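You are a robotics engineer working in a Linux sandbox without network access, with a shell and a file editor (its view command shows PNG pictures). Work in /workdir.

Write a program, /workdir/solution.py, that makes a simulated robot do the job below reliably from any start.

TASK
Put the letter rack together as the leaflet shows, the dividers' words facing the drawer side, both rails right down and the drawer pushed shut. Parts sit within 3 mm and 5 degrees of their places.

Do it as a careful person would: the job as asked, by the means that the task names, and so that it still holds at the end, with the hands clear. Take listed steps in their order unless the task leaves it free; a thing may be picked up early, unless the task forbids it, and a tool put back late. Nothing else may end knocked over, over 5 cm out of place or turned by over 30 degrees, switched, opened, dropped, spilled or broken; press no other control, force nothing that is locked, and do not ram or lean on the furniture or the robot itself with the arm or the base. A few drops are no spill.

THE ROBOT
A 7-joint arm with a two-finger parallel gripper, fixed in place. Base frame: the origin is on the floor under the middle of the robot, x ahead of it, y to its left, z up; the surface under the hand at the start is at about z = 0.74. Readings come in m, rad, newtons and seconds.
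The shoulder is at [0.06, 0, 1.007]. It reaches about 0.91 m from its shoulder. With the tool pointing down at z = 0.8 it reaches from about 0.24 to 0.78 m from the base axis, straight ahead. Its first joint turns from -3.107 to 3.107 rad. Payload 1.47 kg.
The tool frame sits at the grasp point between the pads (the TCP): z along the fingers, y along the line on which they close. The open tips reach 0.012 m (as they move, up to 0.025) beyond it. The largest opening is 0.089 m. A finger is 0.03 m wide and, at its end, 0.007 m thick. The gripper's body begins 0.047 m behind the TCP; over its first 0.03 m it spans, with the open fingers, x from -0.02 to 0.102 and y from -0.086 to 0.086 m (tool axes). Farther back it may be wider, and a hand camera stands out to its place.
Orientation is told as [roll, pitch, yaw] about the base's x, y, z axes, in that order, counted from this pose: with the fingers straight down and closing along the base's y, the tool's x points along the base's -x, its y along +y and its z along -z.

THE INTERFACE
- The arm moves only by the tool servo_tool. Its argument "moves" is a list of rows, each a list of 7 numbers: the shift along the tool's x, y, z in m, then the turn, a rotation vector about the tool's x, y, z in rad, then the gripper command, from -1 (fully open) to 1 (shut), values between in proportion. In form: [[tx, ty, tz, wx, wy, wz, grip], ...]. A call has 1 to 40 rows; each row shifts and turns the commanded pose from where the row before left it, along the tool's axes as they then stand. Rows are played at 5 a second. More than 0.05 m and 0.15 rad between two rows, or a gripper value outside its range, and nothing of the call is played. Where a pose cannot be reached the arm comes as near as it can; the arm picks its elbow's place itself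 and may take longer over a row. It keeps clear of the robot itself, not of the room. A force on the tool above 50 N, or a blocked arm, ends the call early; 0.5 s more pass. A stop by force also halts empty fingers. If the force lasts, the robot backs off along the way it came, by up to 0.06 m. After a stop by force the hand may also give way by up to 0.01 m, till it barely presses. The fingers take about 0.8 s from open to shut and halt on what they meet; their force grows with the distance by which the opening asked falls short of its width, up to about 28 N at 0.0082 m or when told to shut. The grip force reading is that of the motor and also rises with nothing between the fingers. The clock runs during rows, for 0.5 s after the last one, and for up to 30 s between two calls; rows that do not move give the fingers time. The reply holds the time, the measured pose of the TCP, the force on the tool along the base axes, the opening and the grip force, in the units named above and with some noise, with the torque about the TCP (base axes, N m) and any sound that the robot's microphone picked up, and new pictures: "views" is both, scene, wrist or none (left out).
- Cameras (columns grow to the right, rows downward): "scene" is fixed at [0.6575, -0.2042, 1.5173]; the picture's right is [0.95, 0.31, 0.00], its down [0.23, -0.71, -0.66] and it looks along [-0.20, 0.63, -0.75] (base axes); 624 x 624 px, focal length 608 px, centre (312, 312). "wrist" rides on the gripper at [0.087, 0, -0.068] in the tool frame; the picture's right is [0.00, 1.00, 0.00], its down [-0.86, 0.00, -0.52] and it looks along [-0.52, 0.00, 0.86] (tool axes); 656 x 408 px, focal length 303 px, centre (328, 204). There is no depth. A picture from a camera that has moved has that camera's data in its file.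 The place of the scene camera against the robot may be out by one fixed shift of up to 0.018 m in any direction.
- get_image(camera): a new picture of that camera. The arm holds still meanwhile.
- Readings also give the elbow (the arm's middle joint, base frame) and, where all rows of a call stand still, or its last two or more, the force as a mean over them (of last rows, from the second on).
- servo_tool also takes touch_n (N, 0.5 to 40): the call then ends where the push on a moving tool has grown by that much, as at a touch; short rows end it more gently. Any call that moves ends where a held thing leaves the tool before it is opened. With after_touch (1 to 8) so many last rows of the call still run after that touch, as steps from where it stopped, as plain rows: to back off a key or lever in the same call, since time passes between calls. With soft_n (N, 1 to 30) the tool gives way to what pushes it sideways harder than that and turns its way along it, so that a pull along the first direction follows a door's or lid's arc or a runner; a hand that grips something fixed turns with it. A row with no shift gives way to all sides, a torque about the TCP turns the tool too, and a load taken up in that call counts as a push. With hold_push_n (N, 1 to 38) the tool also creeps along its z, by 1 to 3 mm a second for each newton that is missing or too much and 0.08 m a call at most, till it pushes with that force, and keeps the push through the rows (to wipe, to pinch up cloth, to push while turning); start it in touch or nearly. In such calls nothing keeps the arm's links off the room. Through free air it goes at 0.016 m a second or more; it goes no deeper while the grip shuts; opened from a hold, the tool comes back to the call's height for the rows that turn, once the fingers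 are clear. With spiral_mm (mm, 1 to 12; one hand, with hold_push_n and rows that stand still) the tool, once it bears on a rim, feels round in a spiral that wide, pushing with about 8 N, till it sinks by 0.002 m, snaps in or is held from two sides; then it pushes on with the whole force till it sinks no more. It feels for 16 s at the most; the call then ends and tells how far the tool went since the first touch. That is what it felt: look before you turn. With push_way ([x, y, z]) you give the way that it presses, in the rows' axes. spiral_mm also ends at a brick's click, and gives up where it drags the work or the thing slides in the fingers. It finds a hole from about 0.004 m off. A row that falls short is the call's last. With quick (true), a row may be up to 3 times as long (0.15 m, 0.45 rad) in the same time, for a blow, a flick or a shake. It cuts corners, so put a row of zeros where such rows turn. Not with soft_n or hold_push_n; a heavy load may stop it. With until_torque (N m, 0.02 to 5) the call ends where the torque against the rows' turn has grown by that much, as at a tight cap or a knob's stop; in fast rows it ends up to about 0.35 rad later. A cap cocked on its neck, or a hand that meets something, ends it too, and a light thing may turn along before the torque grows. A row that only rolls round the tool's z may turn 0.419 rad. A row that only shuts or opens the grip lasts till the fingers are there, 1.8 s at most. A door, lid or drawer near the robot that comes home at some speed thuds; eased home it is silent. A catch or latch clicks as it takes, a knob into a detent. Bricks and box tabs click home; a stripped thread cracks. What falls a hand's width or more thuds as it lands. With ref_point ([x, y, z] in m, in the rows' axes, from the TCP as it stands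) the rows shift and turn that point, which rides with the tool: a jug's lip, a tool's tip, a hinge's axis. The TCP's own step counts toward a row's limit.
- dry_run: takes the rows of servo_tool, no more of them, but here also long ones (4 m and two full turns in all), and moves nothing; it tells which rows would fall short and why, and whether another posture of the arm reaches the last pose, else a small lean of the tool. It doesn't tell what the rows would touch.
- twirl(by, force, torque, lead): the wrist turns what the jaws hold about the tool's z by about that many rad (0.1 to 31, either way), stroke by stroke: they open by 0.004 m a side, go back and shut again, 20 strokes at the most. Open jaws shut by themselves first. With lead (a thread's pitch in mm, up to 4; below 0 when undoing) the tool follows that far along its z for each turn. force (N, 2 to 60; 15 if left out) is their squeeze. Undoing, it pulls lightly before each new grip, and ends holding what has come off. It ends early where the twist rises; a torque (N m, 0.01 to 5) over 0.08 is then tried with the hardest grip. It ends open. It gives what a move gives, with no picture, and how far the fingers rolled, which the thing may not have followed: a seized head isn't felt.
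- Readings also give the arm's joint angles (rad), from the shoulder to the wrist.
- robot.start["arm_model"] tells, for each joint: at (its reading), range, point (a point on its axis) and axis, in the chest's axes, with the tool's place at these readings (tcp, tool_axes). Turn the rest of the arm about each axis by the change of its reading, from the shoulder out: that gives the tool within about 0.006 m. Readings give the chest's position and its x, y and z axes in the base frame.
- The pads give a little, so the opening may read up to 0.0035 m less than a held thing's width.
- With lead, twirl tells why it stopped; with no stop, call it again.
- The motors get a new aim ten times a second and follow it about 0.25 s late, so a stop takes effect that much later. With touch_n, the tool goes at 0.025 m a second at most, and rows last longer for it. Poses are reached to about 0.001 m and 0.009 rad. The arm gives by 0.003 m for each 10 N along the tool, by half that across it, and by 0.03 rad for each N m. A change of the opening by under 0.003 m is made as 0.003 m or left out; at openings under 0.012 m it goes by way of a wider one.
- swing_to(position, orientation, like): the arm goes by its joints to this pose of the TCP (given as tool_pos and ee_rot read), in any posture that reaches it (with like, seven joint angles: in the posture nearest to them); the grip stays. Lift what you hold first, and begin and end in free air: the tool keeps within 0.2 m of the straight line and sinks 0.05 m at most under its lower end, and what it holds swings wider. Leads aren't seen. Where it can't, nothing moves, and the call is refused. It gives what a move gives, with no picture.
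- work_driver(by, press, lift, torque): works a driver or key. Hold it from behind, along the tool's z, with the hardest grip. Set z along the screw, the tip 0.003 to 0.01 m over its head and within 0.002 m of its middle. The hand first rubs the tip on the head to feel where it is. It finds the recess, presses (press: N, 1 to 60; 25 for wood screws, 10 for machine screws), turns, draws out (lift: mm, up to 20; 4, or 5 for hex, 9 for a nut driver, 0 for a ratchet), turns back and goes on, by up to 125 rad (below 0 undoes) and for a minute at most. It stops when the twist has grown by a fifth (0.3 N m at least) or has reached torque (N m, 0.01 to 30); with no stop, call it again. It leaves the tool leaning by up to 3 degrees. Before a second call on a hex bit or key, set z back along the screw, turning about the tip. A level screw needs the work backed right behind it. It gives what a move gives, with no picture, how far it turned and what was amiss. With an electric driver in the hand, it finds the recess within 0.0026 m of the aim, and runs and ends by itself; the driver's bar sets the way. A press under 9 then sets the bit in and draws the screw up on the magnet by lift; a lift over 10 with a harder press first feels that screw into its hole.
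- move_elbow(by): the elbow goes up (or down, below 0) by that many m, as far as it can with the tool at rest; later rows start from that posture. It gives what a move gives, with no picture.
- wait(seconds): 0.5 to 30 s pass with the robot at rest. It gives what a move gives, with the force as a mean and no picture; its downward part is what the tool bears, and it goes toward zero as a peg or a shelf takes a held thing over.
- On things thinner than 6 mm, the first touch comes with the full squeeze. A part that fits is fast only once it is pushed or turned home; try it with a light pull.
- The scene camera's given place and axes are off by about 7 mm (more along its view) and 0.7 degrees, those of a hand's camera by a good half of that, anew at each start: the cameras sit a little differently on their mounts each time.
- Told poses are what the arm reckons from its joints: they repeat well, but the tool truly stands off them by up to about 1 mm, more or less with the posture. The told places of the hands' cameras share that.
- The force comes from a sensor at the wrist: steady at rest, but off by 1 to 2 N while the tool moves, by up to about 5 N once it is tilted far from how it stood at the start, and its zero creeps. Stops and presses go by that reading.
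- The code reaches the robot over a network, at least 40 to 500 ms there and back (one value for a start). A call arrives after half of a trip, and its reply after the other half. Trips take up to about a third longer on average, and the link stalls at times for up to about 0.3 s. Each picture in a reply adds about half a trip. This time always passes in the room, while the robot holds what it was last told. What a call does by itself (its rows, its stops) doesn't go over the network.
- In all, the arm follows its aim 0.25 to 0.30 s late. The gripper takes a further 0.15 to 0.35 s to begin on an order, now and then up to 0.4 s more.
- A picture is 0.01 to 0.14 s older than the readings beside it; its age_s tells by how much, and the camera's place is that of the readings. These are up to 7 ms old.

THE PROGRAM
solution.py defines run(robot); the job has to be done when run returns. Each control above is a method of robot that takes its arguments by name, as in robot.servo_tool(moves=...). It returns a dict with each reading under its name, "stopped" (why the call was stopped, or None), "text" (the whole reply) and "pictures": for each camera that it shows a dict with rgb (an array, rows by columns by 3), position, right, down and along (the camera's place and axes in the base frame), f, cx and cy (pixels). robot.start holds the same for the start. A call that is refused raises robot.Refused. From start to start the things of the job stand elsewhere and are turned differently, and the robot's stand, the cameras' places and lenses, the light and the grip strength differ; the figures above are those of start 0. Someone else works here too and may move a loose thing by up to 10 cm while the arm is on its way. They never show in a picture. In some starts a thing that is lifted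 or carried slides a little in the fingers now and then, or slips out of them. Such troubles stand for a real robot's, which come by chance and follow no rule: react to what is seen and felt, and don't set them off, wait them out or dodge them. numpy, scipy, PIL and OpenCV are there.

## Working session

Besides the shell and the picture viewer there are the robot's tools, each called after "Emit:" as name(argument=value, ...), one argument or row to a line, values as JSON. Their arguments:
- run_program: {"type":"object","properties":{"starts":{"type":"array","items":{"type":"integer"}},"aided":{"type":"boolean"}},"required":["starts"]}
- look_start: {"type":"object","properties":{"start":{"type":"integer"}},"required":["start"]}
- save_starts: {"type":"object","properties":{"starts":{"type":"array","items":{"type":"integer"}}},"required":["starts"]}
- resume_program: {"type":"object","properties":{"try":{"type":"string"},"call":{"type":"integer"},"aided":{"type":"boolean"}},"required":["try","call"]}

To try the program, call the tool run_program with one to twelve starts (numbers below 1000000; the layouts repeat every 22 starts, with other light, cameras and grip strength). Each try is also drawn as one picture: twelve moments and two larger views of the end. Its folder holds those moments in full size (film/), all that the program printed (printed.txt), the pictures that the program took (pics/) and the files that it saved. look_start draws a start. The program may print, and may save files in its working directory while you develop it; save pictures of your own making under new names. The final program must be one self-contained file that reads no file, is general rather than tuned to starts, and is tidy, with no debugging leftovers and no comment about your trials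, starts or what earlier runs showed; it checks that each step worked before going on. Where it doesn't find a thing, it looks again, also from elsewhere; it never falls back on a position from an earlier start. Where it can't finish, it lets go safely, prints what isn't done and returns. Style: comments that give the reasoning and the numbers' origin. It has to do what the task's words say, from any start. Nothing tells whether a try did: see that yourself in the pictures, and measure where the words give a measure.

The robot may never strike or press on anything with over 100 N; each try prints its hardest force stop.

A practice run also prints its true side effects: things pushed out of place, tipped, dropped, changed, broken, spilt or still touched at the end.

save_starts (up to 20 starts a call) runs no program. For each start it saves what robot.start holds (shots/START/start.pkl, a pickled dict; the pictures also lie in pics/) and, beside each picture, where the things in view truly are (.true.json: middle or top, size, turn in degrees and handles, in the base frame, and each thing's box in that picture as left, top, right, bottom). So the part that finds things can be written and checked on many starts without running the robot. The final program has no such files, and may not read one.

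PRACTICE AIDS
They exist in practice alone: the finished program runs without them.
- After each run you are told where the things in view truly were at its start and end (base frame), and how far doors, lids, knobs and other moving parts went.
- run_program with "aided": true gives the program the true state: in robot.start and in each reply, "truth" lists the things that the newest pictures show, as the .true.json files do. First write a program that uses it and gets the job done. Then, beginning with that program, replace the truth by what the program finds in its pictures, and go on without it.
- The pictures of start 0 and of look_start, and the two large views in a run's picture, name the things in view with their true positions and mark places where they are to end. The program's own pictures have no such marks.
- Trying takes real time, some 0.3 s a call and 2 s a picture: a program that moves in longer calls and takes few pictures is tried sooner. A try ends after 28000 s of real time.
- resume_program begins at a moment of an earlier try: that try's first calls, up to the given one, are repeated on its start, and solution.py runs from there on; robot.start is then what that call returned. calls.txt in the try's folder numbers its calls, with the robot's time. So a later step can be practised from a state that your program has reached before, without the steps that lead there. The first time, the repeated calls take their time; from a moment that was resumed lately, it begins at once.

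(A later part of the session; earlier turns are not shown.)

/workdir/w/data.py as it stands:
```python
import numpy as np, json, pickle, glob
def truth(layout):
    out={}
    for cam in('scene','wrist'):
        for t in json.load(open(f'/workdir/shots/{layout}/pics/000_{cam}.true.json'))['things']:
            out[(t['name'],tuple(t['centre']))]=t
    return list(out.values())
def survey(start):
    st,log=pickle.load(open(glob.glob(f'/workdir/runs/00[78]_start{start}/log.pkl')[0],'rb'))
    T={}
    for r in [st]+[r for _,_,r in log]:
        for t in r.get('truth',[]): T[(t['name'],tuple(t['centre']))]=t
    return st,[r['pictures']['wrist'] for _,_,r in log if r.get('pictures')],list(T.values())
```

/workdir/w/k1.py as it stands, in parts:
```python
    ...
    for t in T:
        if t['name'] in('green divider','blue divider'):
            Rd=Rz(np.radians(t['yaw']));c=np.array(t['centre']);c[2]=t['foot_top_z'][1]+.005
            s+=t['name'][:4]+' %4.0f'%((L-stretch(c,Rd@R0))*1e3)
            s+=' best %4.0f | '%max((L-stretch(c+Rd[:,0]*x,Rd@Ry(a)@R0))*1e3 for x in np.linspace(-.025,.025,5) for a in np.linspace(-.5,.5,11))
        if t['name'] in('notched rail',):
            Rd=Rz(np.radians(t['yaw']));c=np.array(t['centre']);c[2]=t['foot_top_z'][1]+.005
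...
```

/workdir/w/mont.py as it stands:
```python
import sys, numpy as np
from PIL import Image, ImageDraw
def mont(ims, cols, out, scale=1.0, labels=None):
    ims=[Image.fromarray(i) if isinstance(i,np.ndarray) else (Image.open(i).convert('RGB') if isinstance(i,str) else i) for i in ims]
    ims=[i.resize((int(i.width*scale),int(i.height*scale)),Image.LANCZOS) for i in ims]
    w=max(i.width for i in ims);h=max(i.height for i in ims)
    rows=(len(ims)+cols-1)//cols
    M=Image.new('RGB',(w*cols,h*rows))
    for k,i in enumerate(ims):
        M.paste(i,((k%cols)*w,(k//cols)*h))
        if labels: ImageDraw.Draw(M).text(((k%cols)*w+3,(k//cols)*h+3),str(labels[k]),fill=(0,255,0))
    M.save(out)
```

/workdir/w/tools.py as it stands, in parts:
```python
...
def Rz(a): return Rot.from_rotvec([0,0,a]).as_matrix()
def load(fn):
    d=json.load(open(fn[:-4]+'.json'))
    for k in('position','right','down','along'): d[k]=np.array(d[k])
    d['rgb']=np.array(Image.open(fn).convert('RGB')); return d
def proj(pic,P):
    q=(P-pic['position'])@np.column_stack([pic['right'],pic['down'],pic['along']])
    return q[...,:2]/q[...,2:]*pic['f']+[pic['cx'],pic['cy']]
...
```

```bash
cd /workdir/w && python - <<'E'
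from data import *
from tools import *
pts={'blue divider':[(0,-.003,.10),(.02,-.003,.09),(-.03,-.003,.1),(0,0,.134)],'green divider':[(0,0,.114),(.04,-.003,.09),(-.04,-.003,.09),(0,-.003,.085)],'yellow divider':[(0,-.003,.055),(.02,-.003,.05),(-.02,-.003,.05),(0,0,.094)],'red divider':[(0,-.003,.045),(.02,-.003,.04),(-.02,-.003,.04),(0,0,.074)],'notched rail':[(0,0,.03),(.03,0,.03),(-.03,0,.03)],'letter rack base':[(.04,0,.042),(-.1,0,.042),(.08,-.04,.042)],'pen cup':[(0,0,.04)],'fittings tray':[(-.08,0,.006),(0,.1,.006)]}
col={'blue divider':(60,120,255),'green divider':(0,255,0),'yellow divider':(255,255,0),'red divider':(255,0,0),'notched rail':(255,0,255),'letter rack base':(0,255,255),'pen cup':(255,255,255),'fittings tray':(255,160,100)}
A=np.zeros((700,700,3),np.uint8);B=A.copy()
def put(c,k,r):
    l=np.log(c);a=l[0]-l[1];b=l[2]-l[1]
    cv2.circle(A,(int(350+a*300),int(350-b*300)),r,k,-1);cv2.circle(B,(int(350+a*300),int(200-l[1]*250)),r,k,-1)
rng=np.random.default_rng(0)
for s in range(22,44):
    st,pics,T=survey(s)
    ref=np.median(np.concatenate([p['rgb'][190:250,100:556].reshape(-1,3) for p in pics]),0)
    ims=[(cv2.GaussianBlur(p['rgb'].astype(np.float32),(0,0),1)+1)/ref for p in pics]
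    for _ in range(80): put(ims[1][rng.integers(220,400),rng.integers(240,420)],(110,110,110),1)
    for t in T:
        if t['name'] in pts:
            P=np.array(pts[t['name']])@Rz(np.radians(t['yaw'])).T+[*t['centre'][:2],t['foot_top_z'][0]]
            for p,im in zip(pics,ims):
              for u,v in proj(p,P).astype(int):
                if 0<=u<656 and 0<=v<240: put(im[v,u],col[t['name']],2)
for I,y0,sy in((A,350,300),(B,200,250)):
    for k in np.arange(-1,1.1,.2):
        cv2.putText(I,'%.1f'%k,(int(340+k*300),695),0,.4,(255,255,255))
    for k in np.arange(-2,1.1,.2): cv2.putText(I,'%.1f'%k,(0,int(y0+4-k*sy)),0,.4,(255,255,255))
mont([A,B],2,'a.png')
E
```

```text
(no output)
```

View /workdir/w/a.png

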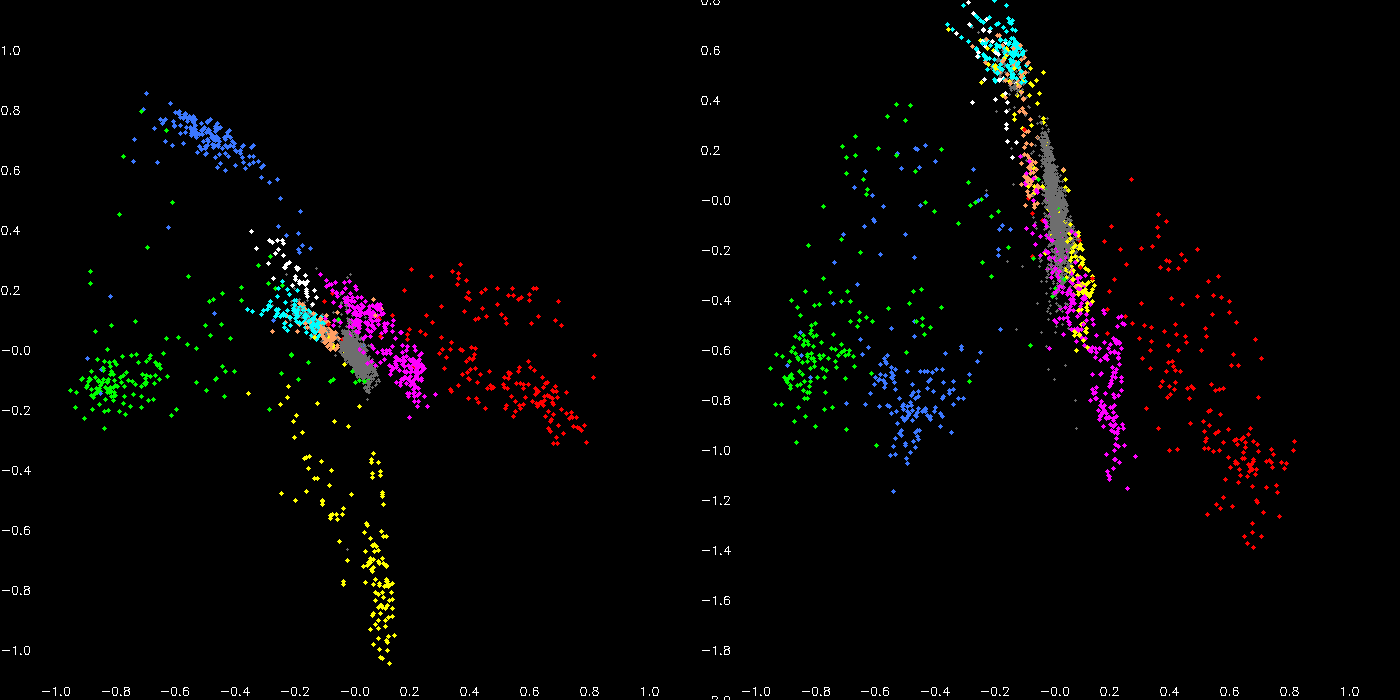

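```bash
mkdir -p /workdir/src && cd /workdir/src && cat > a_geom.py <<'E'
import numpy as np
import cv2
from scipy import fft, ndimage
from scipy.spatial import ConvexHull, cKDTree
from scipy.spatial.transform import Rotation

MM = 1e-3
DEG = np.pi / 180


# ----------------------------------------------------------------------------
# Poses are 4 x 4 matrices, so that they chain from left to right with "@".
# ----------------------------------------------------------------------------

def pose(axes=np.eye(3), place=(0, 0, 0)):
    T = np.eye(4)
    T[:3, :3], T[:3, 3] = axes, place
    return T


def shift(x=0.0, y=0.0, z=0.0):
    return pose(place=(x, y, z))


def turn(x=0.0, y=0.0, z=0.0):
    return pose(Rotation.from_rotvec([x, y, z]).as_matrix())


def step(six):
    """The pose of a shift (three numbers) and a rotation vector (three more)."""
    return shift(*six[:3]) @ turn(*six[3:6])


def between(A, B):
    """The six numbers that lead from pose A to pose B, along A's axes."""
    D = inverse(A) @ B
    return np.r_[D[:3, 3], Rotation.from_matrix(D[:3, :3]).as_rotvec()]


def inverse(T):
    return pose(T[:3, :3].T, -T[:3, :3].T @ T[:3, 3])


def carry(T, points):
    return np.asarray(points, float) @ T[:3, :3].T + T[:3, 3]


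def heading(T):
    return np.arctan2(T[1, 0], T[0, 0])


def wrap(angle):
    return (angle + np.pi) % (2 * np.pi) - np.pi


def size(vector):
    return np.linalg.norm(vector, axis=-1)


class Solid:
    """A convex body, kept as the planes round its corners."""

    def __init__(self, corners):
        self.corners = np.array(corners, float) * MM
        planes = np.unique(ConvexHull(self.corners).equations.round(7), axis=0)
        self.normals, self.offsets = planes[:, :3], -planes[:, 3]

    def gap(self, points):
        """How far each point is outside, at least (below 0: inside)."""
        return (points @ self.normals.T - self.offsets).max(-1)

    def hides(self, points, eye, grow):
        """Whether the lines of sight from the points to the eye run through the body."""
        room = self.offsets + grow - points @ self.normals.T
        rate = (eye - points) @ self.normals.T
        at = room / np.where(np.abs(rate) < 1e-12, 1e-12, rate)
        return np.where(rate <= -1e-12, at, 0).max(1) < np.where(rate > -1e-12, at, 1).min(1).clip(max=1)

    def skin(self, spacing=8 * MM):
        """Points spread over the surface."""
        low, high = self.corners.min(0), self.corners.max(0)
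        lines = [np.linspace(a, b, int(np.ceil((b - a) / spacing)) + 1) for a, b in zip(low, high)]
        grid = np.stack(np.meshgrid(*lines), -1).reshape(-1, 3)
        gap = self.gap(grid)
        return np.vstack([grid[(gap < 0.1 * MM) & (gap > -0.7 * spacing)], self.corners])
E
cat > b_shapes.py <<'E'


# ----------------------------------------------------------------------------
# The parts' shapes. Lengths here are in mm, measured by fitting these outlines
# to close pictures. Each origin is under the part's middle, with z up.
# ----------------------------------------------------------------------------

def box(xs, ys, zs):
    return Solid([(x, y, z) for x in xs for y in ys for z in zs])


def loop(corners):
    return list(zip(corners, corners[1:] + corners[:1]))


def oblong(xs, ys, z):
    return loop([(xs[0], ys[0], z), (xs[1], ys[0], z), (xs[1], ys[1], z), (xs[0], ys[1], z)])


def ring(x, y, z, radius):
    return loop([(x + radius * np.cos(a), y + radius * np.sin(a), z)
                 for a in np.arange(36) * 10 * DEG])


def block_edges(xs, ys, zs):
    posts = [((x, y, zs[0]), (x, y, zs[1])) for x in xs for y in ys]
    return oblong(xs, ys, zs[0]) + oblong(xs, ys, zs[1]) + posts


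def mirrored(half):
    return half + [(-x, z) for x, z in half[::-1]]


def plate_edges(outline):
    """Dividers and rails are cut from 6 mm board, which stands in their x-z plane."""
    front, back = ([(x, y, z) for x, z in outline] for y in (-3, 3))
    return loop(front) + loop(back) + list(zip(front, back))


def plate(outline):
    return Solid([(x, y, z) for x, z in outline for y in (-3, 3)])


def along(edges, spacing):
    """Points (m) along edges (mm), with each one's direction and its edge's number."""
    points, ways, numbers = [], [], []
    for number, (a, b) in enumerate(np.array(edges, float)):
        count = max(1, round(size(b - a) / spacing) - 1)
        points += [a + (b - a) * (k + 1) / (count + 1) for k in range(count)]
        ways += [(b - a) / size(b - a)] * count
        numbers += [number] * count
    return np.array(points) * MM, np.array(ways), np.array(numbers)


def edge_cue(edges):
    """Level edges to search for. A direction is kept doubled, as a line has no sense."""
    points, ways, _ = along(edges, 3)
    return "edge", points, (ways[:, 0] + 1j * ways[:, 1]) ** 2


def colour_cue(colour, lines, weight=1.0):
    """Level lines that should (weight above 0) or should not show a colour."""
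    points = along(lines, 3)[0]
    return colour, points, np.full(len(points), weight)


class Shape:
    def __init__(self, edges, solids, cues, span, spacing=1.5):
        self.points, self.ways, self.numbers = along(edges, spacing)
        self.solids = solids
        self.cues = cues
        self.span = span                      # the turn after which it looks the same
        self.skin = np.vstack([solid.skin() for solid in solids])


BASE_X, BASE_Y, BASE_TOP = 120, 65, 42        # the drawer side is at -y
SLOT_X, SLOT_YS, TAB = -35, (45, 15, -15, -45), 12
RECESS_X, RECESS_Y, RECESS_R, RECESS_DEPTH = 85.6, 20, 25.6, 8
MOUTH_XS, MOUTH_ZS = (60.1, 111.7), (6.5, 29.5)
RAIL_XS, RAIL_TOP = (-105, 35), 40            # where the dividers' notches line up
DRAWER_FACE, DRAWER_BACK = -31, 49            # the drawer's box, from its front plate on
CUP_R, CUP_TOP = 24, 75
TRAY_X, TRAY_Y, TRAY_TOP, TRAY_FLOOR = 100, 120, 18, 6

# The leaflet's steps 2 to 5 go from the tallest divider, at the back, to the lowest.
DIVIDER_TOPS = {"blue": 134, "green": 114, "yellow": 94, "red": 74}


def base_shape():
    top = oblong((-BASE_X, BASE_X), (-BASE_Y, BASE_Y), BASE_TOP)
    marks = ring(RECESS_X, RECESS_Y, BASE_TOP, RECESS_R)
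    for y in SLOT_YS:
        marks += oblong((SLOT_X - 40.5, SLOT_X + 40.5), (y - 3.35, y + 3.35), BASE_TOP)
    mouth = loop([(MOUTH_XS[i], -BASE_Y, MOUTH_ZS[k]) for i, k in ((0, 0), (1, 0), (1, 1), (0, 1))])
    extent = (-BASE_X, BASE_X), (-BASE_Y, BASE_Y), (0, BASE_TOP)
    return Shape(block_edges(*extent) + marks + mouth, [box(*extent)],
                 [edge_cue(top + marks)], 2 * np.pi, spacing=2.5)


def divider_shape(colour, top):
    crown = [(46, top - 12), (42.5, top - 3.5), (34, top)]
    ear = [(82, TAB), (82, 40), (73.7, 40), (73.7, 26), (66.4, 26), (66.4, 40), (46, 40)]
    solids = [plate(mirrored([(46, TAB)] + crown)), box((-40, 40), (-3, 3), (0, TAB)),
              box((-82, 82), (-3, 3), (TAB, 26)), box((-66.4, 66.4), (-3, 3), (26, 40)),
              box((73.7, 82), (-3, 3), (26, 40)), box((-82, -73.7), (-3, 3), (26, 40))]
    cues = [colour_cue(colour, [((-x, 0, z), (x, 0, z))])
            for x, z in ((40, top - 2), (44, (top + 40) / 2), (80, 22))]
    cues += [colour_cue(colour, [((-40, y, top), (40, y, top)) for y in (-8, 8)], -0.5),
             colour_cue(colour, [((x, 0, top - 14), (1.3 * x, 0, top - 14)) for x in (-49, 49)], -2)]
    return Shape(plate_edges(mirrored([(40, 0), (40, TAB)] + ear + crown)), solids, cues, np.pi)


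def rail_shape():
    half = []
    for x in (15, 45):
        half += [(x - 5.1, 0), (x - 3.6, 2), (x - 3.6, 14.4), (x + 3.6, 14.4), (x + 3.6, 2), (x + 5.1, 0)]
    crown = [(68, RAIL_TOP - 8), (60, RAIL_TOP)]
    teeth = (-68, -48.6), (-41.4, -18.6), (-11.4, 11.4), (18.6, 41.4), (48.6, 68)
    solids = [plate(mirrored([(68, 14.4)] + crown))] + [box(xs, (-3, 3), (0, 14.4)) for xs in teeth]
    cues = [colour_cue("brown", [((-x, 0, z), (x, 0, z))]) for x, z in ((60, 37), (66, 27), (66, 17))]
    cues += [colour_cue("brown", [((-60, y, RAIL_TOP), (60, y, RAIL_TOP)) for y in (-8, 8)], -0.5),
             colour_cue("brown", [((x, 0, 28), (1.2 * x, 0, 28)) for x in (-71, 71)], -2)]
    return Shape(plate_edges(mirrored(half + [(68, 0)] + crown)), solids, cues, np.pi)


def drawer_shape():
    ys = DRAWER_FACE, DRAWER_BACK
    front = (-29, 29), (DRAWER_FACE - 5, DRAWER_FACE), (0, 26)
    inside = (-22, 22), (DRAWER_FACE + 3, DRAWER_BACK - 4.7), (3.7, 22)
    edges = block_edges((-25, 25), ys, (0, 22)) + block_edges(*front) + block_edges(*inside)
    solids = [box(*front), box((-25, -22), ys, (0, 22)), box((22, 25), ys, (0, 22)),
              box((-25, 25), (inside[1][1], ys[1]), (0, 22)), box((-25, 25), (ys[0], inside[1][0]), (0, 22)),
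              box((-25, 25), ys, (0, 3.7)), box((-7, 7), (-49, front[1][0]), (6, 20))]
    cues = [edge_cue(oblong((-23.5, 23.5), (ys[0], ys[1] - 2), 22)), edge_cue(oblong(*front[:2], 26)),
            colour_cue("yellow", [((-3, -44, 14), (3, -44, 14))], 8)]
    return Shape(edges, solids, cues, 2 * np.pi)


def cup_shape():
    rim, foot = ring(0, 0, CUP_TOP, CUP_R), ring(0, 0, 0, CUP_R)
    inner = ring(0, 0, CUP_TOP, CUP_R - 3)
    cues = [edge_cue(rim + inner), colour_cue("white", oblong((-10, 10), (-10, 10), 25))]
    return Shape(rim + inner + foot, [Solid([a for a, _ in rim[::2] + foot[::2]])], cues, 0)


def tray_shape():
    xs, ys = np.array([-TRAY_X, TRAY_X]), np.array([-TRAY_Y, TRAY_Y])
    wall = np.array([6, -6])
    edges = block_edges(xs, ys, (0, TRAY_TOP)) + oblong(xs + wall, ys + wall, TRAY_TOP)
    solids = [box(xs, ys, (0, TRAY_FLOOR))]
    solids += [box(pair, ys, (0, TRAY_TOP)) for pair in zip(xs, xs + wall)]
    solids += [box(xs, pair, (0, TRAY_TOP)) for pair in zip(ys, ys + wall)]
    return Shape(edges, solids, [edge_cue(oblong(xs + wall / 2, ys + wall / 2, TRAY_TOP))], np.pi, spacing=5)


def hand_solids(opening):
    """The gripper in the tool frame. The fingers swing, so the tips draw back as they open."""
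    gap = opening / 2 / MM
    tip = tip_length(opening) / MM
    solids = [box((-30, 30), (-50, 50), (-150, -45)),            # body
              box((-53, -28), (-17, 17), (-120, -70)),           # plug
              box((30, 115), (-45, 45), (-100, -55))]            # camera and its bracket
    for side in (-1, 1):
        def slab(*corners):
            return Solid([(x, side * y, z) for x in (-15, 15) for y, z in corners])
        solids += [slab((gap, tip), (gap + 6.5, tip), (gap, tip - 16), (gap + 6.5, tip - 16)),
                   slab((gap, tip - 16), (gap + 14, tip - 16), (gap, tip - 48), (gap + 16, tip - 48)),
                   slab((gap, tip - 48), (gap + 16, tip - 48), (gap + 45, tip - 70), (gap + 45, -75), (gap, -75))]
    return solids


def tip_length(opening):
    """How far the finger tips reach beyond the TCP."""
    return np.interp(opening, [0.02, 0.045, 0.07, 0.089], [0.025, 0.0235, 0.019, 0.012])


class Thing:
    """A part or tray. Its pose is in the base frame, or in the tool's while it is held."""

    def __init__(self, name, shape, at=None):
        self.name, self.shape, self.at = name, shape, at
        self.held = False

    def place(self, tool):
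        return tool @ self.at if self.held else self.at
E
cat > c_vision.py <<'E'


# ----------------------------------------------------------------------------
# Seeing: a coarse search over the table, then a fit of the shapes' edges.
# ----------------------------------------------------------------------------

# Colours as limits on log(R/G), log(B/G) and log(G), all relative to the table's wood,
# which takes out the light and the camera's cast. A row (a, b, g, c) asks that
# a log(R/G) + b log(B/G) + g log(G) > c; each limit lies midway to the nearest other colour.
COLOURS = {"blue": [(0, 1, 0, 0.45), (-1, 0, 0, 0.2), (0, 0, -1, -0.35)],
           "green": [(-1, 0, 0, 0.42), (0, -1, 0, -0.35)],
           "yellow": [(0, -1, 0, 0.27), (-1, 0, 0, -0.25)],
           "red": [(1, 0, 0, 0.32)],
           "brown": [(1, 1, 0, 0.03), (1, 0, 0, -0.08), (-1, 0, 0, -0.35), (0, 0, -0.5, 0.05)],
           "white": [(0, 1, 0, 0.13), (-1, 0, 0, 0.05), (0, 0, 1, 0.1)]}

CELL = 3 * MM                                 # the search's grid

# How far a pose may be from what is expected: along x, y, z, then about x, y, z.
STANDING = np.array([10 * MM, 10 * MM, 0.3 * MM, 0.1 * DEG, 0.1 * DEG, 5 * DEG])
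UPRIGHT = np.array([10 * MM, 10 * MM, 1 * MM, 1.5 * DEG, 0.3 * DEG, 5 * DEG])      # a plate with play
FIXED = np.full(6, 1e-7)
MOUNT = np.array([4 * MM] * 3 + [0.5 * DEG] * 3 + [0.01])    # the camera on the hand; focal length
JITTER = np.array([0.3 * MM] * 3 + [0.06 * DEG] * 3)          # a told pose against the true one


class View:
    """A picture of the wrist camera, with the hand's pose and opening at that time."""

    def __init__(self, picture, tool, opening):
        self.raw = picture["rgb"].astype(np.float32)
        axes = np.column_stack([picture["right"], picture["down"], picture["along"]])
        self.told = pose(Rotation.from_matrix(axes).as_matrix(), picture["position"])
        self.focal = picture["f"]
        self.centre = np.array([picture["cx"], picture["cy"]]) - 0.5     # as an array index
        self.tool = tool
        self.hand = hand_solids(opening)[3:]
        self.jitter = np.zeros(6)
        self.rgb = None

    def balance(self, wood):
        self.rgb = (cv2.GaussianBlur(self.raw, (0, 0), 0.6) + 1) / np.float32(wood)
        return self

    def tints(self):
        logs = np.log(cv2.GaussianBlur(self.rgb, (0, 0), 0.7))
        return np.dstack([logs[..., 0] - logs[..., 1], logs[..., 2] - logs[..., 1], logs[..., 1]])

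    def colour(self, name):
        """From 0 to 1: how surely each pixel has this colour."""
        limits = np.float32(COLOURS[name])
        return np.clip((self.tints() @ limits[:, :3].T - limits[:, 3]).min(-1) / 0.1 + 0.5, 0, 1)

    def contains(self, pixels, border=4):
        return ((pixels > border) & (pixels < np.array(self.raw.shape[1::-1]) - 1 - border)).all(-1)


def sample(image, pixels, how=cv2.INTER_LINEAR):
    """The image's values at an array of pixel places, which has two or three axes."""
    grid = np.float32(pixels if pixels.ndim == 3 else pixels[:, None])
    values = cv2.remap(image, grid[..., 0], grid[..., 1], how, borderMode=cv2.BORDER_REPLICATE)
    return values if pixels.ndim == 3 else values[:, 0]


def nearest_edges(image, pixels, normals, window):
    """Along each normal: the distance (px) to the likeliest colour step, and its contrast."""
    reach = np.arange(-window - 1.5, window + 1.6, 0.5)
    line = pixels[:, None] + reach[:, None] * normals[:, None]
    beside = (normals[:, ::-1] * [-1, 1])[:, None]
    profile = sum(sample(image, line + k * beside, cv2.INTER_CUBIC) for k in (-1, 0, 1)) / 3
    slope, reach = size(profile[:, 2:] - profile[:, :-2]), reach[1:-1]
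    peaks = (slope[:, 1:-1] >= slope[:, 2:]) & (slope[:, 1:-1] > slope[:, :-2])
    merit = peaks * np.sqrt(slope[:, 1:-1]) * np.exp(-0.5 * (reach[1:-1] / window) ** 2)
    rows, best = np.arange(len(pixels)), merit.argmax(1) + 1
    left, top, right = (slope[rows, best + k] for k in (-1, 0, 1))
    offset = reach[best] + 0.25 * (left - right) / np.minimum(left - 2 * top + right, -1e-6)
    return offset, top * peaks.any(1)


class Eyes:
    def __init__(self):
        self.mount = np.zeros(7)              # the camera's error on the hand, see MOUNT
        self.things = []                      # all that may hide something

    def camera(self, view):
        return view.told @ step(self.mount[:6] + view.jitter)

    def project(self, view, points):
        """Pixel places of points in the base frame, and the points in the camera's frame."""
        local = carry(inverse(self.camera(view)), points)
        focal = view.focal * (1 + self.mount[6])
        return focal * local[..., :2] / np.maximum(local[..., 2:], 1 * MM) + view.centre, local

    def in_sight(self, view, points, things):
        """Which points are in the picture and behind neither the fingers nor the things."""
        seen = view.contains(self.project(view, points)[0])
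        eye = self.camera(view)[:3, 3]
        # A thing shrinks a little so as not to hide its own edges; the fingers grow,
        # so that their edges are not taken for a part's.
        bodies = [(view.tool, view.hand, 1.5 * MM)]
        bodies += [(t.place(view.tool), t.shape.solids, -0.15 * MM) for t in things if t.at is not None]
        for place, solids, grow in bodies:
            back = inverse(place)
            local, local_eye = carry(back, points), carry(back, eye)
            for solid in solids:
                seen[seen] = ~solid.hides(local[seen], local_eye, grow)
        return seen

    def plan_view(self, views, cue, grid):
        """A cue's strength over a level grid of points, as the views' mean."""
        total, count = 0, 0
        for view in views:
            pixels = self.project(view, grid)[0]
            coarse = grid[::4, ::4]
            seen = self.in_sight(view, coarse.reshape(-1, 3), []).reshape(coarse.shape[:2])
            seen = np.kron(seen, np.ones((4, 4), np.float32))[:grid.shape[0], :grid.shape[1]]
            if cue == "edge":
                flat = sample(view.rgb, pixels)
                gx, gy = (cv2.Sobel(flat, -1, *order) / 8 for order in ((0, 1), (1, 0)))
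                across = ((gx + 1j * gy) ** 2).sum(-1)
                # Clear edges count alike, whatever their contrast; wood grain stays under 0.04.
                strength = -across / (np.abs(across) + 0.06 ** 2)
            else:
                # Where another divider is in the way, the picture says nothing either way.
                own = view.colour(cue)
                other = sum(view.colour(name) for name in DIVIDER_TOPS if name != cue)
                strength = sample(np.clip(2 * own + other * (cue in DIVIDER_TOPS), 0, 2) - 1, pixels)
            total, count = total + strength * seen, count + seen
        mean = ndimage.gaussian_filter(total / np.maximum(count, 1), 1.2)
        return mean[::2, ::2].astype(np.complex64)

    def search(self, shape, views, middle, reach, count):
        """The likeliest poses of an upright shape with its foot at middle's height."""
        extent = max(size(points[:, :2]).max() for _, points, _ in shape.cues)
        cells = fft.next_fast_len(int(2 * (reach + extent) / CELL))
        line = (np.arange(2 * cells) - cells) * CELL / 2
        level = np.stack(np.meshgrid(line, line, [0.0], indexing="ij"), -1)[:, :, 0] + middle
        spectra = [fft.fft2(self.plan_view(views, cue, level + [0, 0, points[0, 2]]))
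                   for cue, points, _ in shape.cues]
        yaws = np.arange(0, shape.span + 1e-6, CELL / extent)
        best, best_yaw = np.full((cells, cells), -np.inf), np.zeros((cells, cells))
        for yaw in yaws:
            product = 0
            for spectrum, (cue, points, weights) in zip(spectra, shape.cues):
                index = np.round(carry(turn(z=yaw), points)[:, :2] / CELL).astype(int)
                pattern = np.zeros((cells, cells), np.complex64)
                np.add.at(pattern, tuple(index.T), weights * (np.exp(2j * yaw) if cue == "edge" else 1))
                product = product + spectrum * fft.fft2(pattern).conj()
            score = fft.ifft2(product).real
            best_yaw[score > best] = yaw
            best = np.maximum(best, score)
        level = level[::2, ::2]
        peaks = (best == ndimage.maximum_filter(best, 7)) & (size(level - middle) < reach)
        order = np.argsort(-best[peaks])[:count]
        return [shift(*place) @ turn(z=yaw) for place, yaw in zip(level[peaks][order], best_yaw[peaks][order])]

    def match(self, view, thing, others, window):
        """The thing's edge points that the view shows: their numbers, their normals in the
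        picture, and the distances and contrasts of the colour steps found there."""
        shape, place = thing.shape, thing.place(view.tool)
        points = carry(place, shape.points)
        index = np.flatnonzero(self.in_sight(view, points, others))
        if len(index) == 0:
            return index, np.zeros((0, 2)), np.zeros(0), np.zeros(0)
        pixels = self.project(view, points[index])[0]
        ways = self.project(view, carry(place, shape.points + shape.ways * 0.1 * MM)[index])[0] - pixels
        ways /= size(ways)[:, None] + 1e-12
        normals = ways[:, ::-1] * [-1, 1]
        # Edges less than 3 px apart blur into one another and would pull each other.
        a, b = cKDTree(pixels).query_pairs(4.0, output_type="ndarray").T
        apart = np.abs(((pixels[a] - pixels[b]) * normals[a]).sum(1))
        clash = (apart > 0.7) & (apart < 3) & (np.abs((ways[a] * ways[b]).sum(1)) > 0.8)
        keep = np.ones(len(index), bool)
        keep[a[clash]] = keep[b[clash]] = False
        if not keep.any():
            return index[keep], normals[keep], np.zeros(0), np.zeros(0)
        return (index[keep], normals[keep]) + nearest_edges(view.rgb, pixels[keep], normals[keep], window)

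    def fit(self, loose, views, windows=(5, 3, 2, 1.5), calibrate=False):
        """Move things so that their edges lie on the pictures'. loose maps each thing to
        its leeway. With calibrate the camera's mount is found as well. Gives, for each
        thing, the share of its visible edge points that then lie on a clear edge."""
        things = list(loose)
        others = things + [t for t in self.things if t not in loose]
        starts = [t.at for t in things]
        mount_at = 6 * len(things)
        # With one view the told pose's error cannot be told from the things' poses.
        leeway = np.concatenate([*loose.values(), MOUNT if calibrate else np.full(7, 1e-7),
                                 *[JITTER if len(views) > 1 else FIXED] * len(views)])
        expected = np.r_[np.zeros(mount_at), self.mount * (not calibrate), np.zeros(6 * len(views))]
        state = np.r_[np.zeros(mount_at), self.mount, np.zeros(6 * len(views))]

        def adopt():
            for k, thing in enumerate(things):
                thing.at = starts[k] @ step(state[6 * k:])
            self.mount = state[mount_at:mount_at + 7].copy()
            for k, view in enumerate(views):
                view.jitter = state[mount_at + 7 + 6 * k:][:6].copy()

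        adopt()
        for window in windows:
            slopes, misses, weights = [np.zeros((0, len(state)))], [np.zeros(0)], [np.zeros(0)]
            for v, view in enumerate(views):
                for k, thing in enumerate(things):
                    index, normals, miss, contrast = self.match(view, thing, others, window)
                    own, place = thing.shape.points[index], thing.place(view.tool)
                    pixels, local = self.project(view, carry(place, own))
                    # How many pixels the point moves along its normal for each m in camera axes.
                    outward = ((pixels - view.centre) * normals).sum(1)
                    rate = np.column_stack([view.focal * normals, -outward]) / local[:, 2:]
                    own_rate = rate @ self.camera(view)[:3, :3].T @ place[:3, :3]
                    by_camera = -np.hstack([rate, np.cross(local, rate)])
                    slope = np.zeros((len(index), len(state)))
                    slope[:, 6 * k:6 * k + 6] = np.hstack([own_rate, np.cross(own, own_rate)])
                    slope[:, mount_at:mount_at + 7] = np.column_stack([by_camera, outward])
                    slope[:, mount_at + 7 + 6 * v:][:, :6] = by_camera * (not thing.held)
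                    slopes.append(slope * leeway)
                    misses.append(miss)
                    weights.append(np.clip((contrast - 0.03) / 0.12, 0, 1))
            slopes, misses, weights = map(np.concatenate, (slopes, misses, weights))
            change = np.zeros(len(state))
            for scale in (window / 2, window / 3, window / 4, window / 5, window / 5):
                # Cauchy weights, narrowing, so that shadows and grain lose their say.
                trust = 4 * weights / (1 + ((misses - slopes @ change) / scale) ** 2) ** 2
                change = np.linalg.solve((slopes.T * trust) @ slopes + np.eye(len(state)),
                                         slopes.T @ (trust * misses) + (expected - state) / leeway)
            state = state + change * leeway
            adopt()
        return [self.agreement(thing, views, others) for thing in things]

    def agreement(self, thing, views, others):
        """The share of a thing's visible edge points that lie on a clear edge."""
        found = [self.match(view, thing, others, 1.5) for view in views]
        good = sum(((np.abs(miss) < 0.7) & (contrast > 0.05)).sum() for _, _, miss, contrast in found)
        return good / (sum(len(index) for index, *_ in found) + 10)
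E
cd ../w && cat > lib.py <<'E'
import sys,glob,time
src=''.join(open(f).read() for f in sorted(glob.glob('/workdir/src/[a-y]_*.py')))
exec(compile(src,'/workdir/w/_all.py','exec')); open('/workdir/w/_all.py','w').write(src)
import pickle
from mont import mont
DOWN=pose(np.diag([-1.,1,-1]))
def toolpose(r): return pose(Rotation.from_euler('xyz',r['ee_rot']).as_matrix(),r['tool_pos'])@DOWN
def tpose(t): return shift(*t['centre'][:2],t['foot_top_z'][0])@turn(z=t['yaw']*DEG)
def overlay(eyes,view,things,scale=1,crop=False):
    im=np.clip(view.rgb*[160,125,90],0,255).astype(np.uint8); im=cv2.resize(im,None,fx=scale,fy=scale,interpolation=cv2.INTER_CUBIC); allp=[]
    for t in things:
        idx,n,miss,c=eyes.match(view,t,list(set(things+eyes.things)),1.5)
        px=eyes.project(view,carry(t.place(view.tool),t.shape.points[idx]))[0]; allp+=list(px)
        for p,m,k in zip(px,miss,c):
            col=(0,255,0) if abs(m)<.7 and k>.05 else ((255,0,0) if k>.05 else (255,0,255))
            cv2.circle(im,tuple(((p+.5)*scale-.5).round().astype(int)),int(scale>=3),col,-1)
    if crop and allp:
        lo=np.maximum((np.min(allp,0)-12)*scale,0).astype(int); hi=((np.max(allp,0)+12)*scale).astype(int); im=im[lo[1]:hi[1],lo[0]:hi[0]]
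    return im
E
cat > t1.py <<'E'
from lib import *
import data
starts=[int(a) for a in sys.argv[1:]]
shapes={'letter rack base':base_shape(),'notched rail':rail_shape(),'stamp drawer':drawer_shape(),'pen cup':cup_shape(),'tray':tray_shape()}
for c,h in DIVIDER_TOPS.items(): shapes[c+' divider']=divider_shape(c,h)
ims=[]
for s in starts:
    st,log=pickle.load(open(glob.glob(f'../runs/00[78]_start{s}/log.pkl')[0],'rb')); T=data.survey(s)[2]
    views=[View(r['pictures']['wrist'],toolpose(r),r['opening']) for _,_,r in log if r.get('pictures')]
    wood=np.median(np.concatenate([v.raw[190:250,100:556].reshape(-1,3) for v in views]),0)
    for v in views: v.balance(wood)
    eyes=Eyes(); t0=time.time()
    mid=views[1].told[:3,3]+views[1].told[:3,2]*1; mid=np.r_[.06,0,0]+(lambda d:d/size(d))(np.r_[views[1].told[:2,3]-[.06,0],0])*.62; mid[2]=.74
    out=f'{s} '
    def err(name,at):
        e=min(((between(tpose(t),at@turn(z=k))) for t in T if name in t['name'] for k in ((0,np.pi) if shapes[name].span<4 else (0,))),key=lambda e:size(e[:2])+.01*abs(e[5]))
        return '(%.1f,%.1f)'%(size(e[:2])/MM,e[5]/DEG*(shapes[name].span>0))
    b=Thing('base',shapes['letter rack base'])
    b.at=eyes.search(b.shape,views[1:2],mid,.25,1)[0]; out+='base'+err('letter rack base',b.at)
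    eyes.things.append(b)
    eyes.fit({b:STANDING},views[1:2])
    q=eyes.fit({b:STANDING},views,(8,6,4,3,2,1.5),True); out+=err('letter rack base',b.at)+'%.2f '%q[0]
    for name,z,n,lee in [('tray',0,2,STANDING)]+[(c+' divider',.007,1,UPRIGHT) for c in ('yellow','red','blue','green')]+[('notched rail',.006,2,UPRIGHT),('pen cup',.006,1,STANDING),('stamp drawer',.006,1,STANDING)]:
        c=eyes.search(shapes[name],views,mid+[0,0,z],.48,n+1)
        out+='| '+name[:4]
        for k,at in enumerate(c):
            t=Thing(name,shapes[name],at); e0=err(name,at); q=eyes.fit({t:lee},views)
            if k<n: out+=' '+e0+err(name,t.at)+'%.2f'%q[0]; eyes.things.append(t)
            else: out+=' x%.2f'%q[0]
    print(out,'%.0fs'%(time.time()-t0),(eyes.mount*1e3).round(1),flush=True)
    ims+=[overlay(eyes,v,eyes.things,2)[:560] for v in views]
if len(starts)<3: mont(ims,1 if len(starts)==1 else 2,'a.png')
E
python t1.py 25
```

```text
25 base(1.2,0.2)(3.4,0.1)0.80 | tray (4.0,0.1)(6.0,-0.4)0.56 (6.8,1.6)(7.2,0.3)0.54 x0.47| yell (3.0,1.1)(3.6,0.3)0.78 x0.53| red  (3.8,1.1)(4.6,0.2)0.82 x0.69| blue (5.0,1.1)(3.7,0.2)0.83 x0.46| gree (5.0,1.1)(4.3,0.1)0.92 x0.14| notc (4.0,0.9)(4.0,-0.6)0.90 (4.0,0.9)(4.1,-0.5)0.88 x0.37| pen  (3.6,0.0)(3.0,0.0)0.29 x0.06| stam (2.6,-0.0)(3.6,-0.5)0.90 x0.66 13s [ 1.4 -2.6 -7.1  3.1 -4.5 -2.  17.2]
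```

View /workdir/w/a.png

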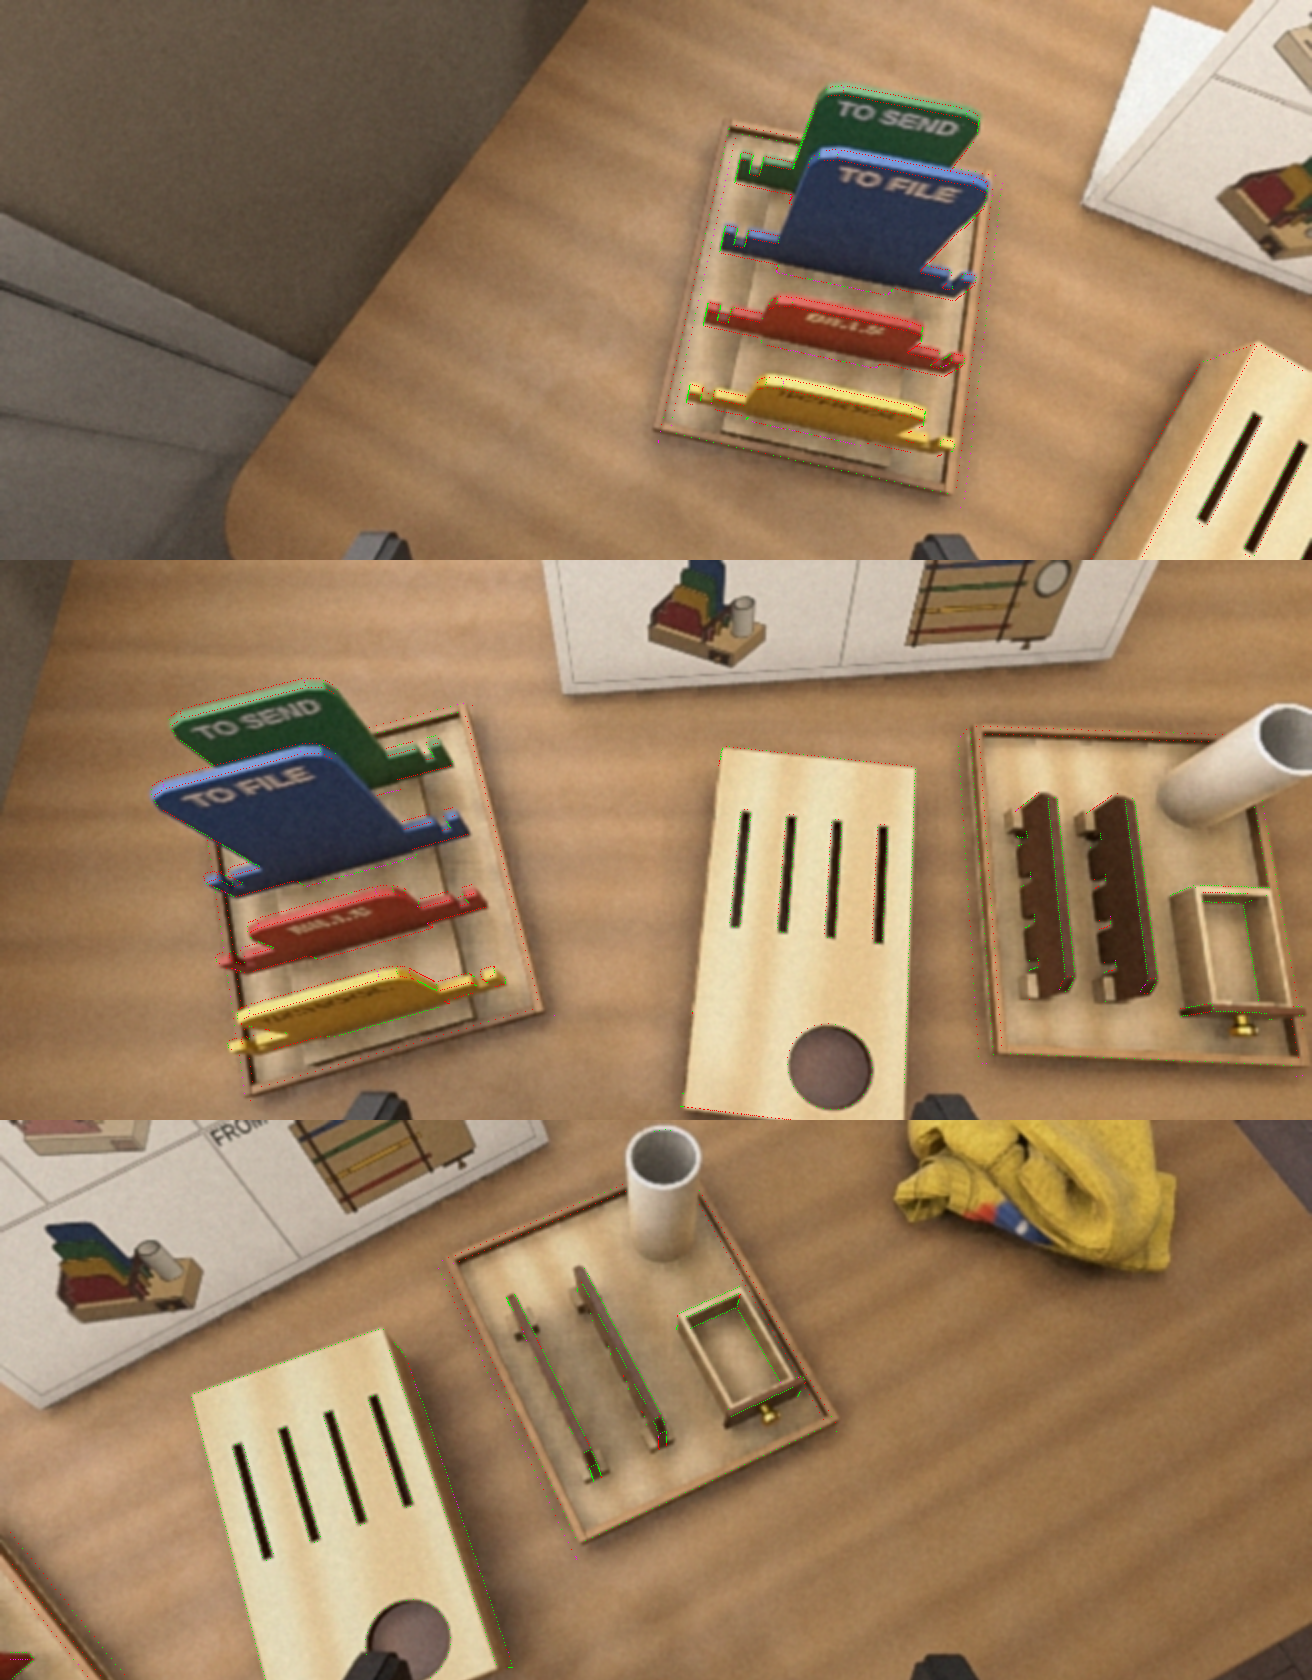

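```bash
cd /workdir/w && cat > t2.py <<'E'
from lib import *
import data
sh=base_shape()
np.set_printoptions(linewidth=200,precision=2,suppress=True)
for s in (22,23,24,25,28,31,35,39):
    st,log=pickle.load(open(glob.glob(f'../runs/00[78]_start{s}/log.pkl')[0],'rb')); T=data.survey(s)[2]
    views=[View(r['pictures']['wrist'],toolpose(r),r['opening']) for _,_,r in log if r.get('pictures')]
    wood=np.median(np.concatenate([v.raw[190:250,100:556].reshape(-1,3) for v in views]),0)
    v=views[1].balance(wood); eyes=Eyes(); b=Thing('b',sh); t=[t for t in T if 'base' in t['name']][0]
    b.at=eyes.search(sh,[v],np.r_[t['centre'][:2],.74],.05,1)[0]
    eyes.fit({b:np.array([.01]*3+[.03]*3)},[v],(5,3,2,2,1.5))
    ys=np.arange(-9,9.1,.75)
    def prof(y0,x0,x1,sg=1):
        P=np.stack(np.meshgrid(np.linspace(x0,x1,80),y0+sg*ys,[42.],indexing='ij'),-1)[:,:,0]*MM
        return sample(v.raw,eyes.project(v,carry(b.at,P))[0],cv2.INTER_CUBIC).mean(0)[:,1]
    p=np.mean([prof(y,-65,-5) for y in SLOT_YS],0)
    px=size(np.diff(eyes.project(v,carry(b.at,[[0,0,.042],[0,.001,.042]]))[0],axis=0))
    print(s,px,p.round().astype(int))
    p=(prof(65,-100,50)+prof(-65,-100,50,-1))/2;print('   out   ',p.round().astype(int))
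print(ys)
E
python t2.py
```

```text
22 [0.71] [176 176 176 176 177 186 206 190 105  22  -1   6  12   8  -1  10  81 174 209 194 182 180 180 181 181]
   out    [184 184 184 184 184 183 183 182 182 187 197 183 129  75  64  73  77  78  78  78  78  77  77  78  78]
23 [0.75] [196 197 197 198 200 205 206 193 159 110  61  28  13  12  29  68 121 170 201 211 209 206 204 204 205]
   out    [206 206 206 206 206 206 206 206 207 207 200 182 151 120 102  97  98  99 100 100  99  99  99  99  99]
24 [0.79] [204 205 206 207 208 204 188 157 117  77  50  41  45  63  96 137 174 199 209 211 210 209 209 209 209]
   out    [212 212 212 211 211 211 211 211 212 210 201 181 151 120  99  91  91  92  93  94  95  95  96  97  98]
25 [0.79] [145 145 145 145 147 150 153 137  95  51  25  19  19  15  18  40  84 130 153 153 149 148 147 148 148]
   out    [150 150 150 150 149 149 149 149 149 151 152 146 123  96  79  71  70  71  72  73  73  74  76  77  78]
28 [0.78] [232 232 233 233 235 238 241 235 203 146  86  47  34  33  35  60 113 176 224 243 243 241 239 239 239]
   out    [238 238 238 238 238 237 236 237 238 240 237 218 179 136 110 104 107 111 112 112 113 114 115 116 117]
31 [0.79] [206 206 205 206 206 215 236 213 114  27  13  26  31  28  16  16  84 192 239 223 211 210 211 212 213]
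   out    [215 215 215 215 215 214 214 213 211 215 230 223 158  90  80  94  99  99 100 100 100 101 102 102 103]
35 [0.76] [179 179 178 180 183 187 186 161 113  65  33  21  17  13  29  72 128 174 192 190 185 183 183 183 184]
   out    [186 186 186 186 186 185 185 185 186 188 188 173 137 101  83  81  85  86  84  81  81  82  83  83  84]
39 [0.77] [214 214 216 219 223 224 204 153  89  39  20  24  30  47  86 143 197 224 226 223 220 220 220 220 220]
   out    [223 223 223 223 223 222 222 222 222 223 221 206 176 148 133 128 127 127 127 128 126 119 113 111 112]
[-9.   -8.25 -7.5  -6.75 -6.   -5.25 -4.5  -3.75 -3.   -2.25 -1.5  -0.75  0.    0.75  1.5   2.25  3.    3.75  4.5   5.25  6.    6.75  7.5   8.25  9.  ]
```

```bash
cd /workdir/src && python - <<'E'
import re
s=open('c_vision.py').read()
s=s.replace('''        self.rgb = (cv2.GaussianBlur(self.raw, (0, 0), 0.6) + 1) / np.float32(wood)
        return self
''','''        """Scale the colours so that the table's wood is 1. A lens blurs light, not grey
        values, so edges are sought in the light; else bright things would seem larger."""
        self.light = cv2.GaussianBlur(((self.raw + 1) / np.float32(wood)) ** GAMMA, (0, 0), 0.6)
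        self.rgb = self.light ** (1 / GAMMA)
        return self
''')
s=s.replace("        self.rgb = None\n","        self.light = self.rgb = None\n")
s=s.replace("CELL = 3 * MM ","GAMMA = 2.2                                   # light against a picture's grey values\nCELL = 3 * MM ")
s=s.replace('''    merit = peaks * np.sqrt(slope[:, 1:-1]) * np.exp''','''    brightness = np.maximum(profile[:, 2:-2].mean(-1), 0.03)
    contrast = peaks * slope[:, 1:-1] / (GAMMA * brightness ** (1 - 1 / GAMMA))     # in grey values
    merit = np.sqrt(contrast) * np.exp''')
s=s.replace("    return offset, top * peaks.any(1)","    return offset, contrast[rows, best - 1]")
s=s.replace("nearest_edges(view.rgb,","nearest_edges(view.light,")
s=s.replace('''        return [self.agreement(thing, views, others) for thing in things]
''','''        shares = [self.agreement(thing, views, others) for thing in things]
        for view in views:
            view.jitter = np.zeros(6)
        return shares
''')
s=s.replace("trust = 4 * weights /","trust = TRUST * weights /")
s=s.replace("JITTER = np","TRUST = 1.0                                   # per px squared; neighbouring points err alike\nJITTER = np")
open('c_vision.py','w').write(s)
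E
cd ../w && cat > t3.py <<'E'
from lib import *
import lib
np.set_printoptions(linewidth=200,precision=2,suppress=True)
st,log=pickle.load(open('../runs/004_start4/log.pkl','rb'))
views={};last=st
for i,(n,k,r) in enumerate(log):
    if 'tool_pos' in r: last=r
    if r.get('pictures') and 'wrist' in r['pictures']: views[i+1]=View(r['pictures']['wrist'],toolpose(last),last['opening'])
for v in views.values(): v.balance([160,125,88])
vs=[views[n] for n in(2,14,16,19,22,24,27,30,32,35,40)]
for fs in(.02,1e-6):
  for sub in(vs,vs[::2],vs[1::2]):
    lib.MOUNT[6]=fs
    eyes=Eyes(); eyes.mount[:6]=np.array([-3.6,2.9,-1.7,10,.9,1.8])*1e-3; b=Thing('b',base_shape(),shift(.486,.375,.74)@turn(z=-48*DEG)); eyes.things=[b]
    lee=STANDING.copy();lee[2]=.003
    q=eyes.fit({b:lee},sub,(8,6,4,3,2,1.5,1.5),True)
    print(q,eyes.mount*1e3,b.at[:3,3]*1e3,heading(b.at)/DEG)
E
python t3.py
```

```text
Traceback (most recent call last):
  File "/workdir/w/t3.py", line 10, in <module>
    vs=[views[n] for n in(2,14,16,19,22,24,27,30,32,35,40)]
        ~~~~~^^^
KeyError: 14
```

```bash
cd /workdir/w && python - <<'E'
import re
s=open('t3.py').read()
s=s.replace("views[n] for n in(2,14,16,19,22,24,27,30,32,35,40)","v for n,v in views.items() if n<42").replace("for v in views.values()","print(list(views))\nfor v in views.values()")
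open('t3.py','w').write(s)
E
python t3.py
```

```text
[2, 3, 5, 7, 9, 11, 13, 15, 17, 19, 21, 23, 25, 27, 29, 31, 33, 35, 37, 39, 41]
[np.float64(0.948780159051085)] [-3.74  2.66 -1.39 10.63  0.58  2.41 -8.1 ] [485.82 374.4  740.76] -47.93471381422418
[np.float64(0.9152490886998785)] [-4.21  2.37 -2.55  8.03  1.58  5.62 -4.97] [485.56 374.27 741.28] -48.120302515571765
[np.float64(0.9682233991333654)] [-3.2   2.8  -1.26 11.29 -0.82  2.68 -8.38] [485.85 374.41 740.57] -47.97384799660894
[np.float64(0.9496238581407845)] [-3.58  2.16 -2.95  8.99  0.05  3.65 -0.  ] [485.84 374.36 740.27] -48.016804451078
[np.float64(0.9050211736237145)] [-3.87  1.93 -3.25  7.02  0.38  5.7  -0.  ] [485.56 374.32 740.73] -48.131348149505136
[np.float64(0.965625)] [-3.21  2.68 -3.06 10.49 -0.83  3.06 -0.  ] [485.93 374.41 740.36] -47.98963766328789
```

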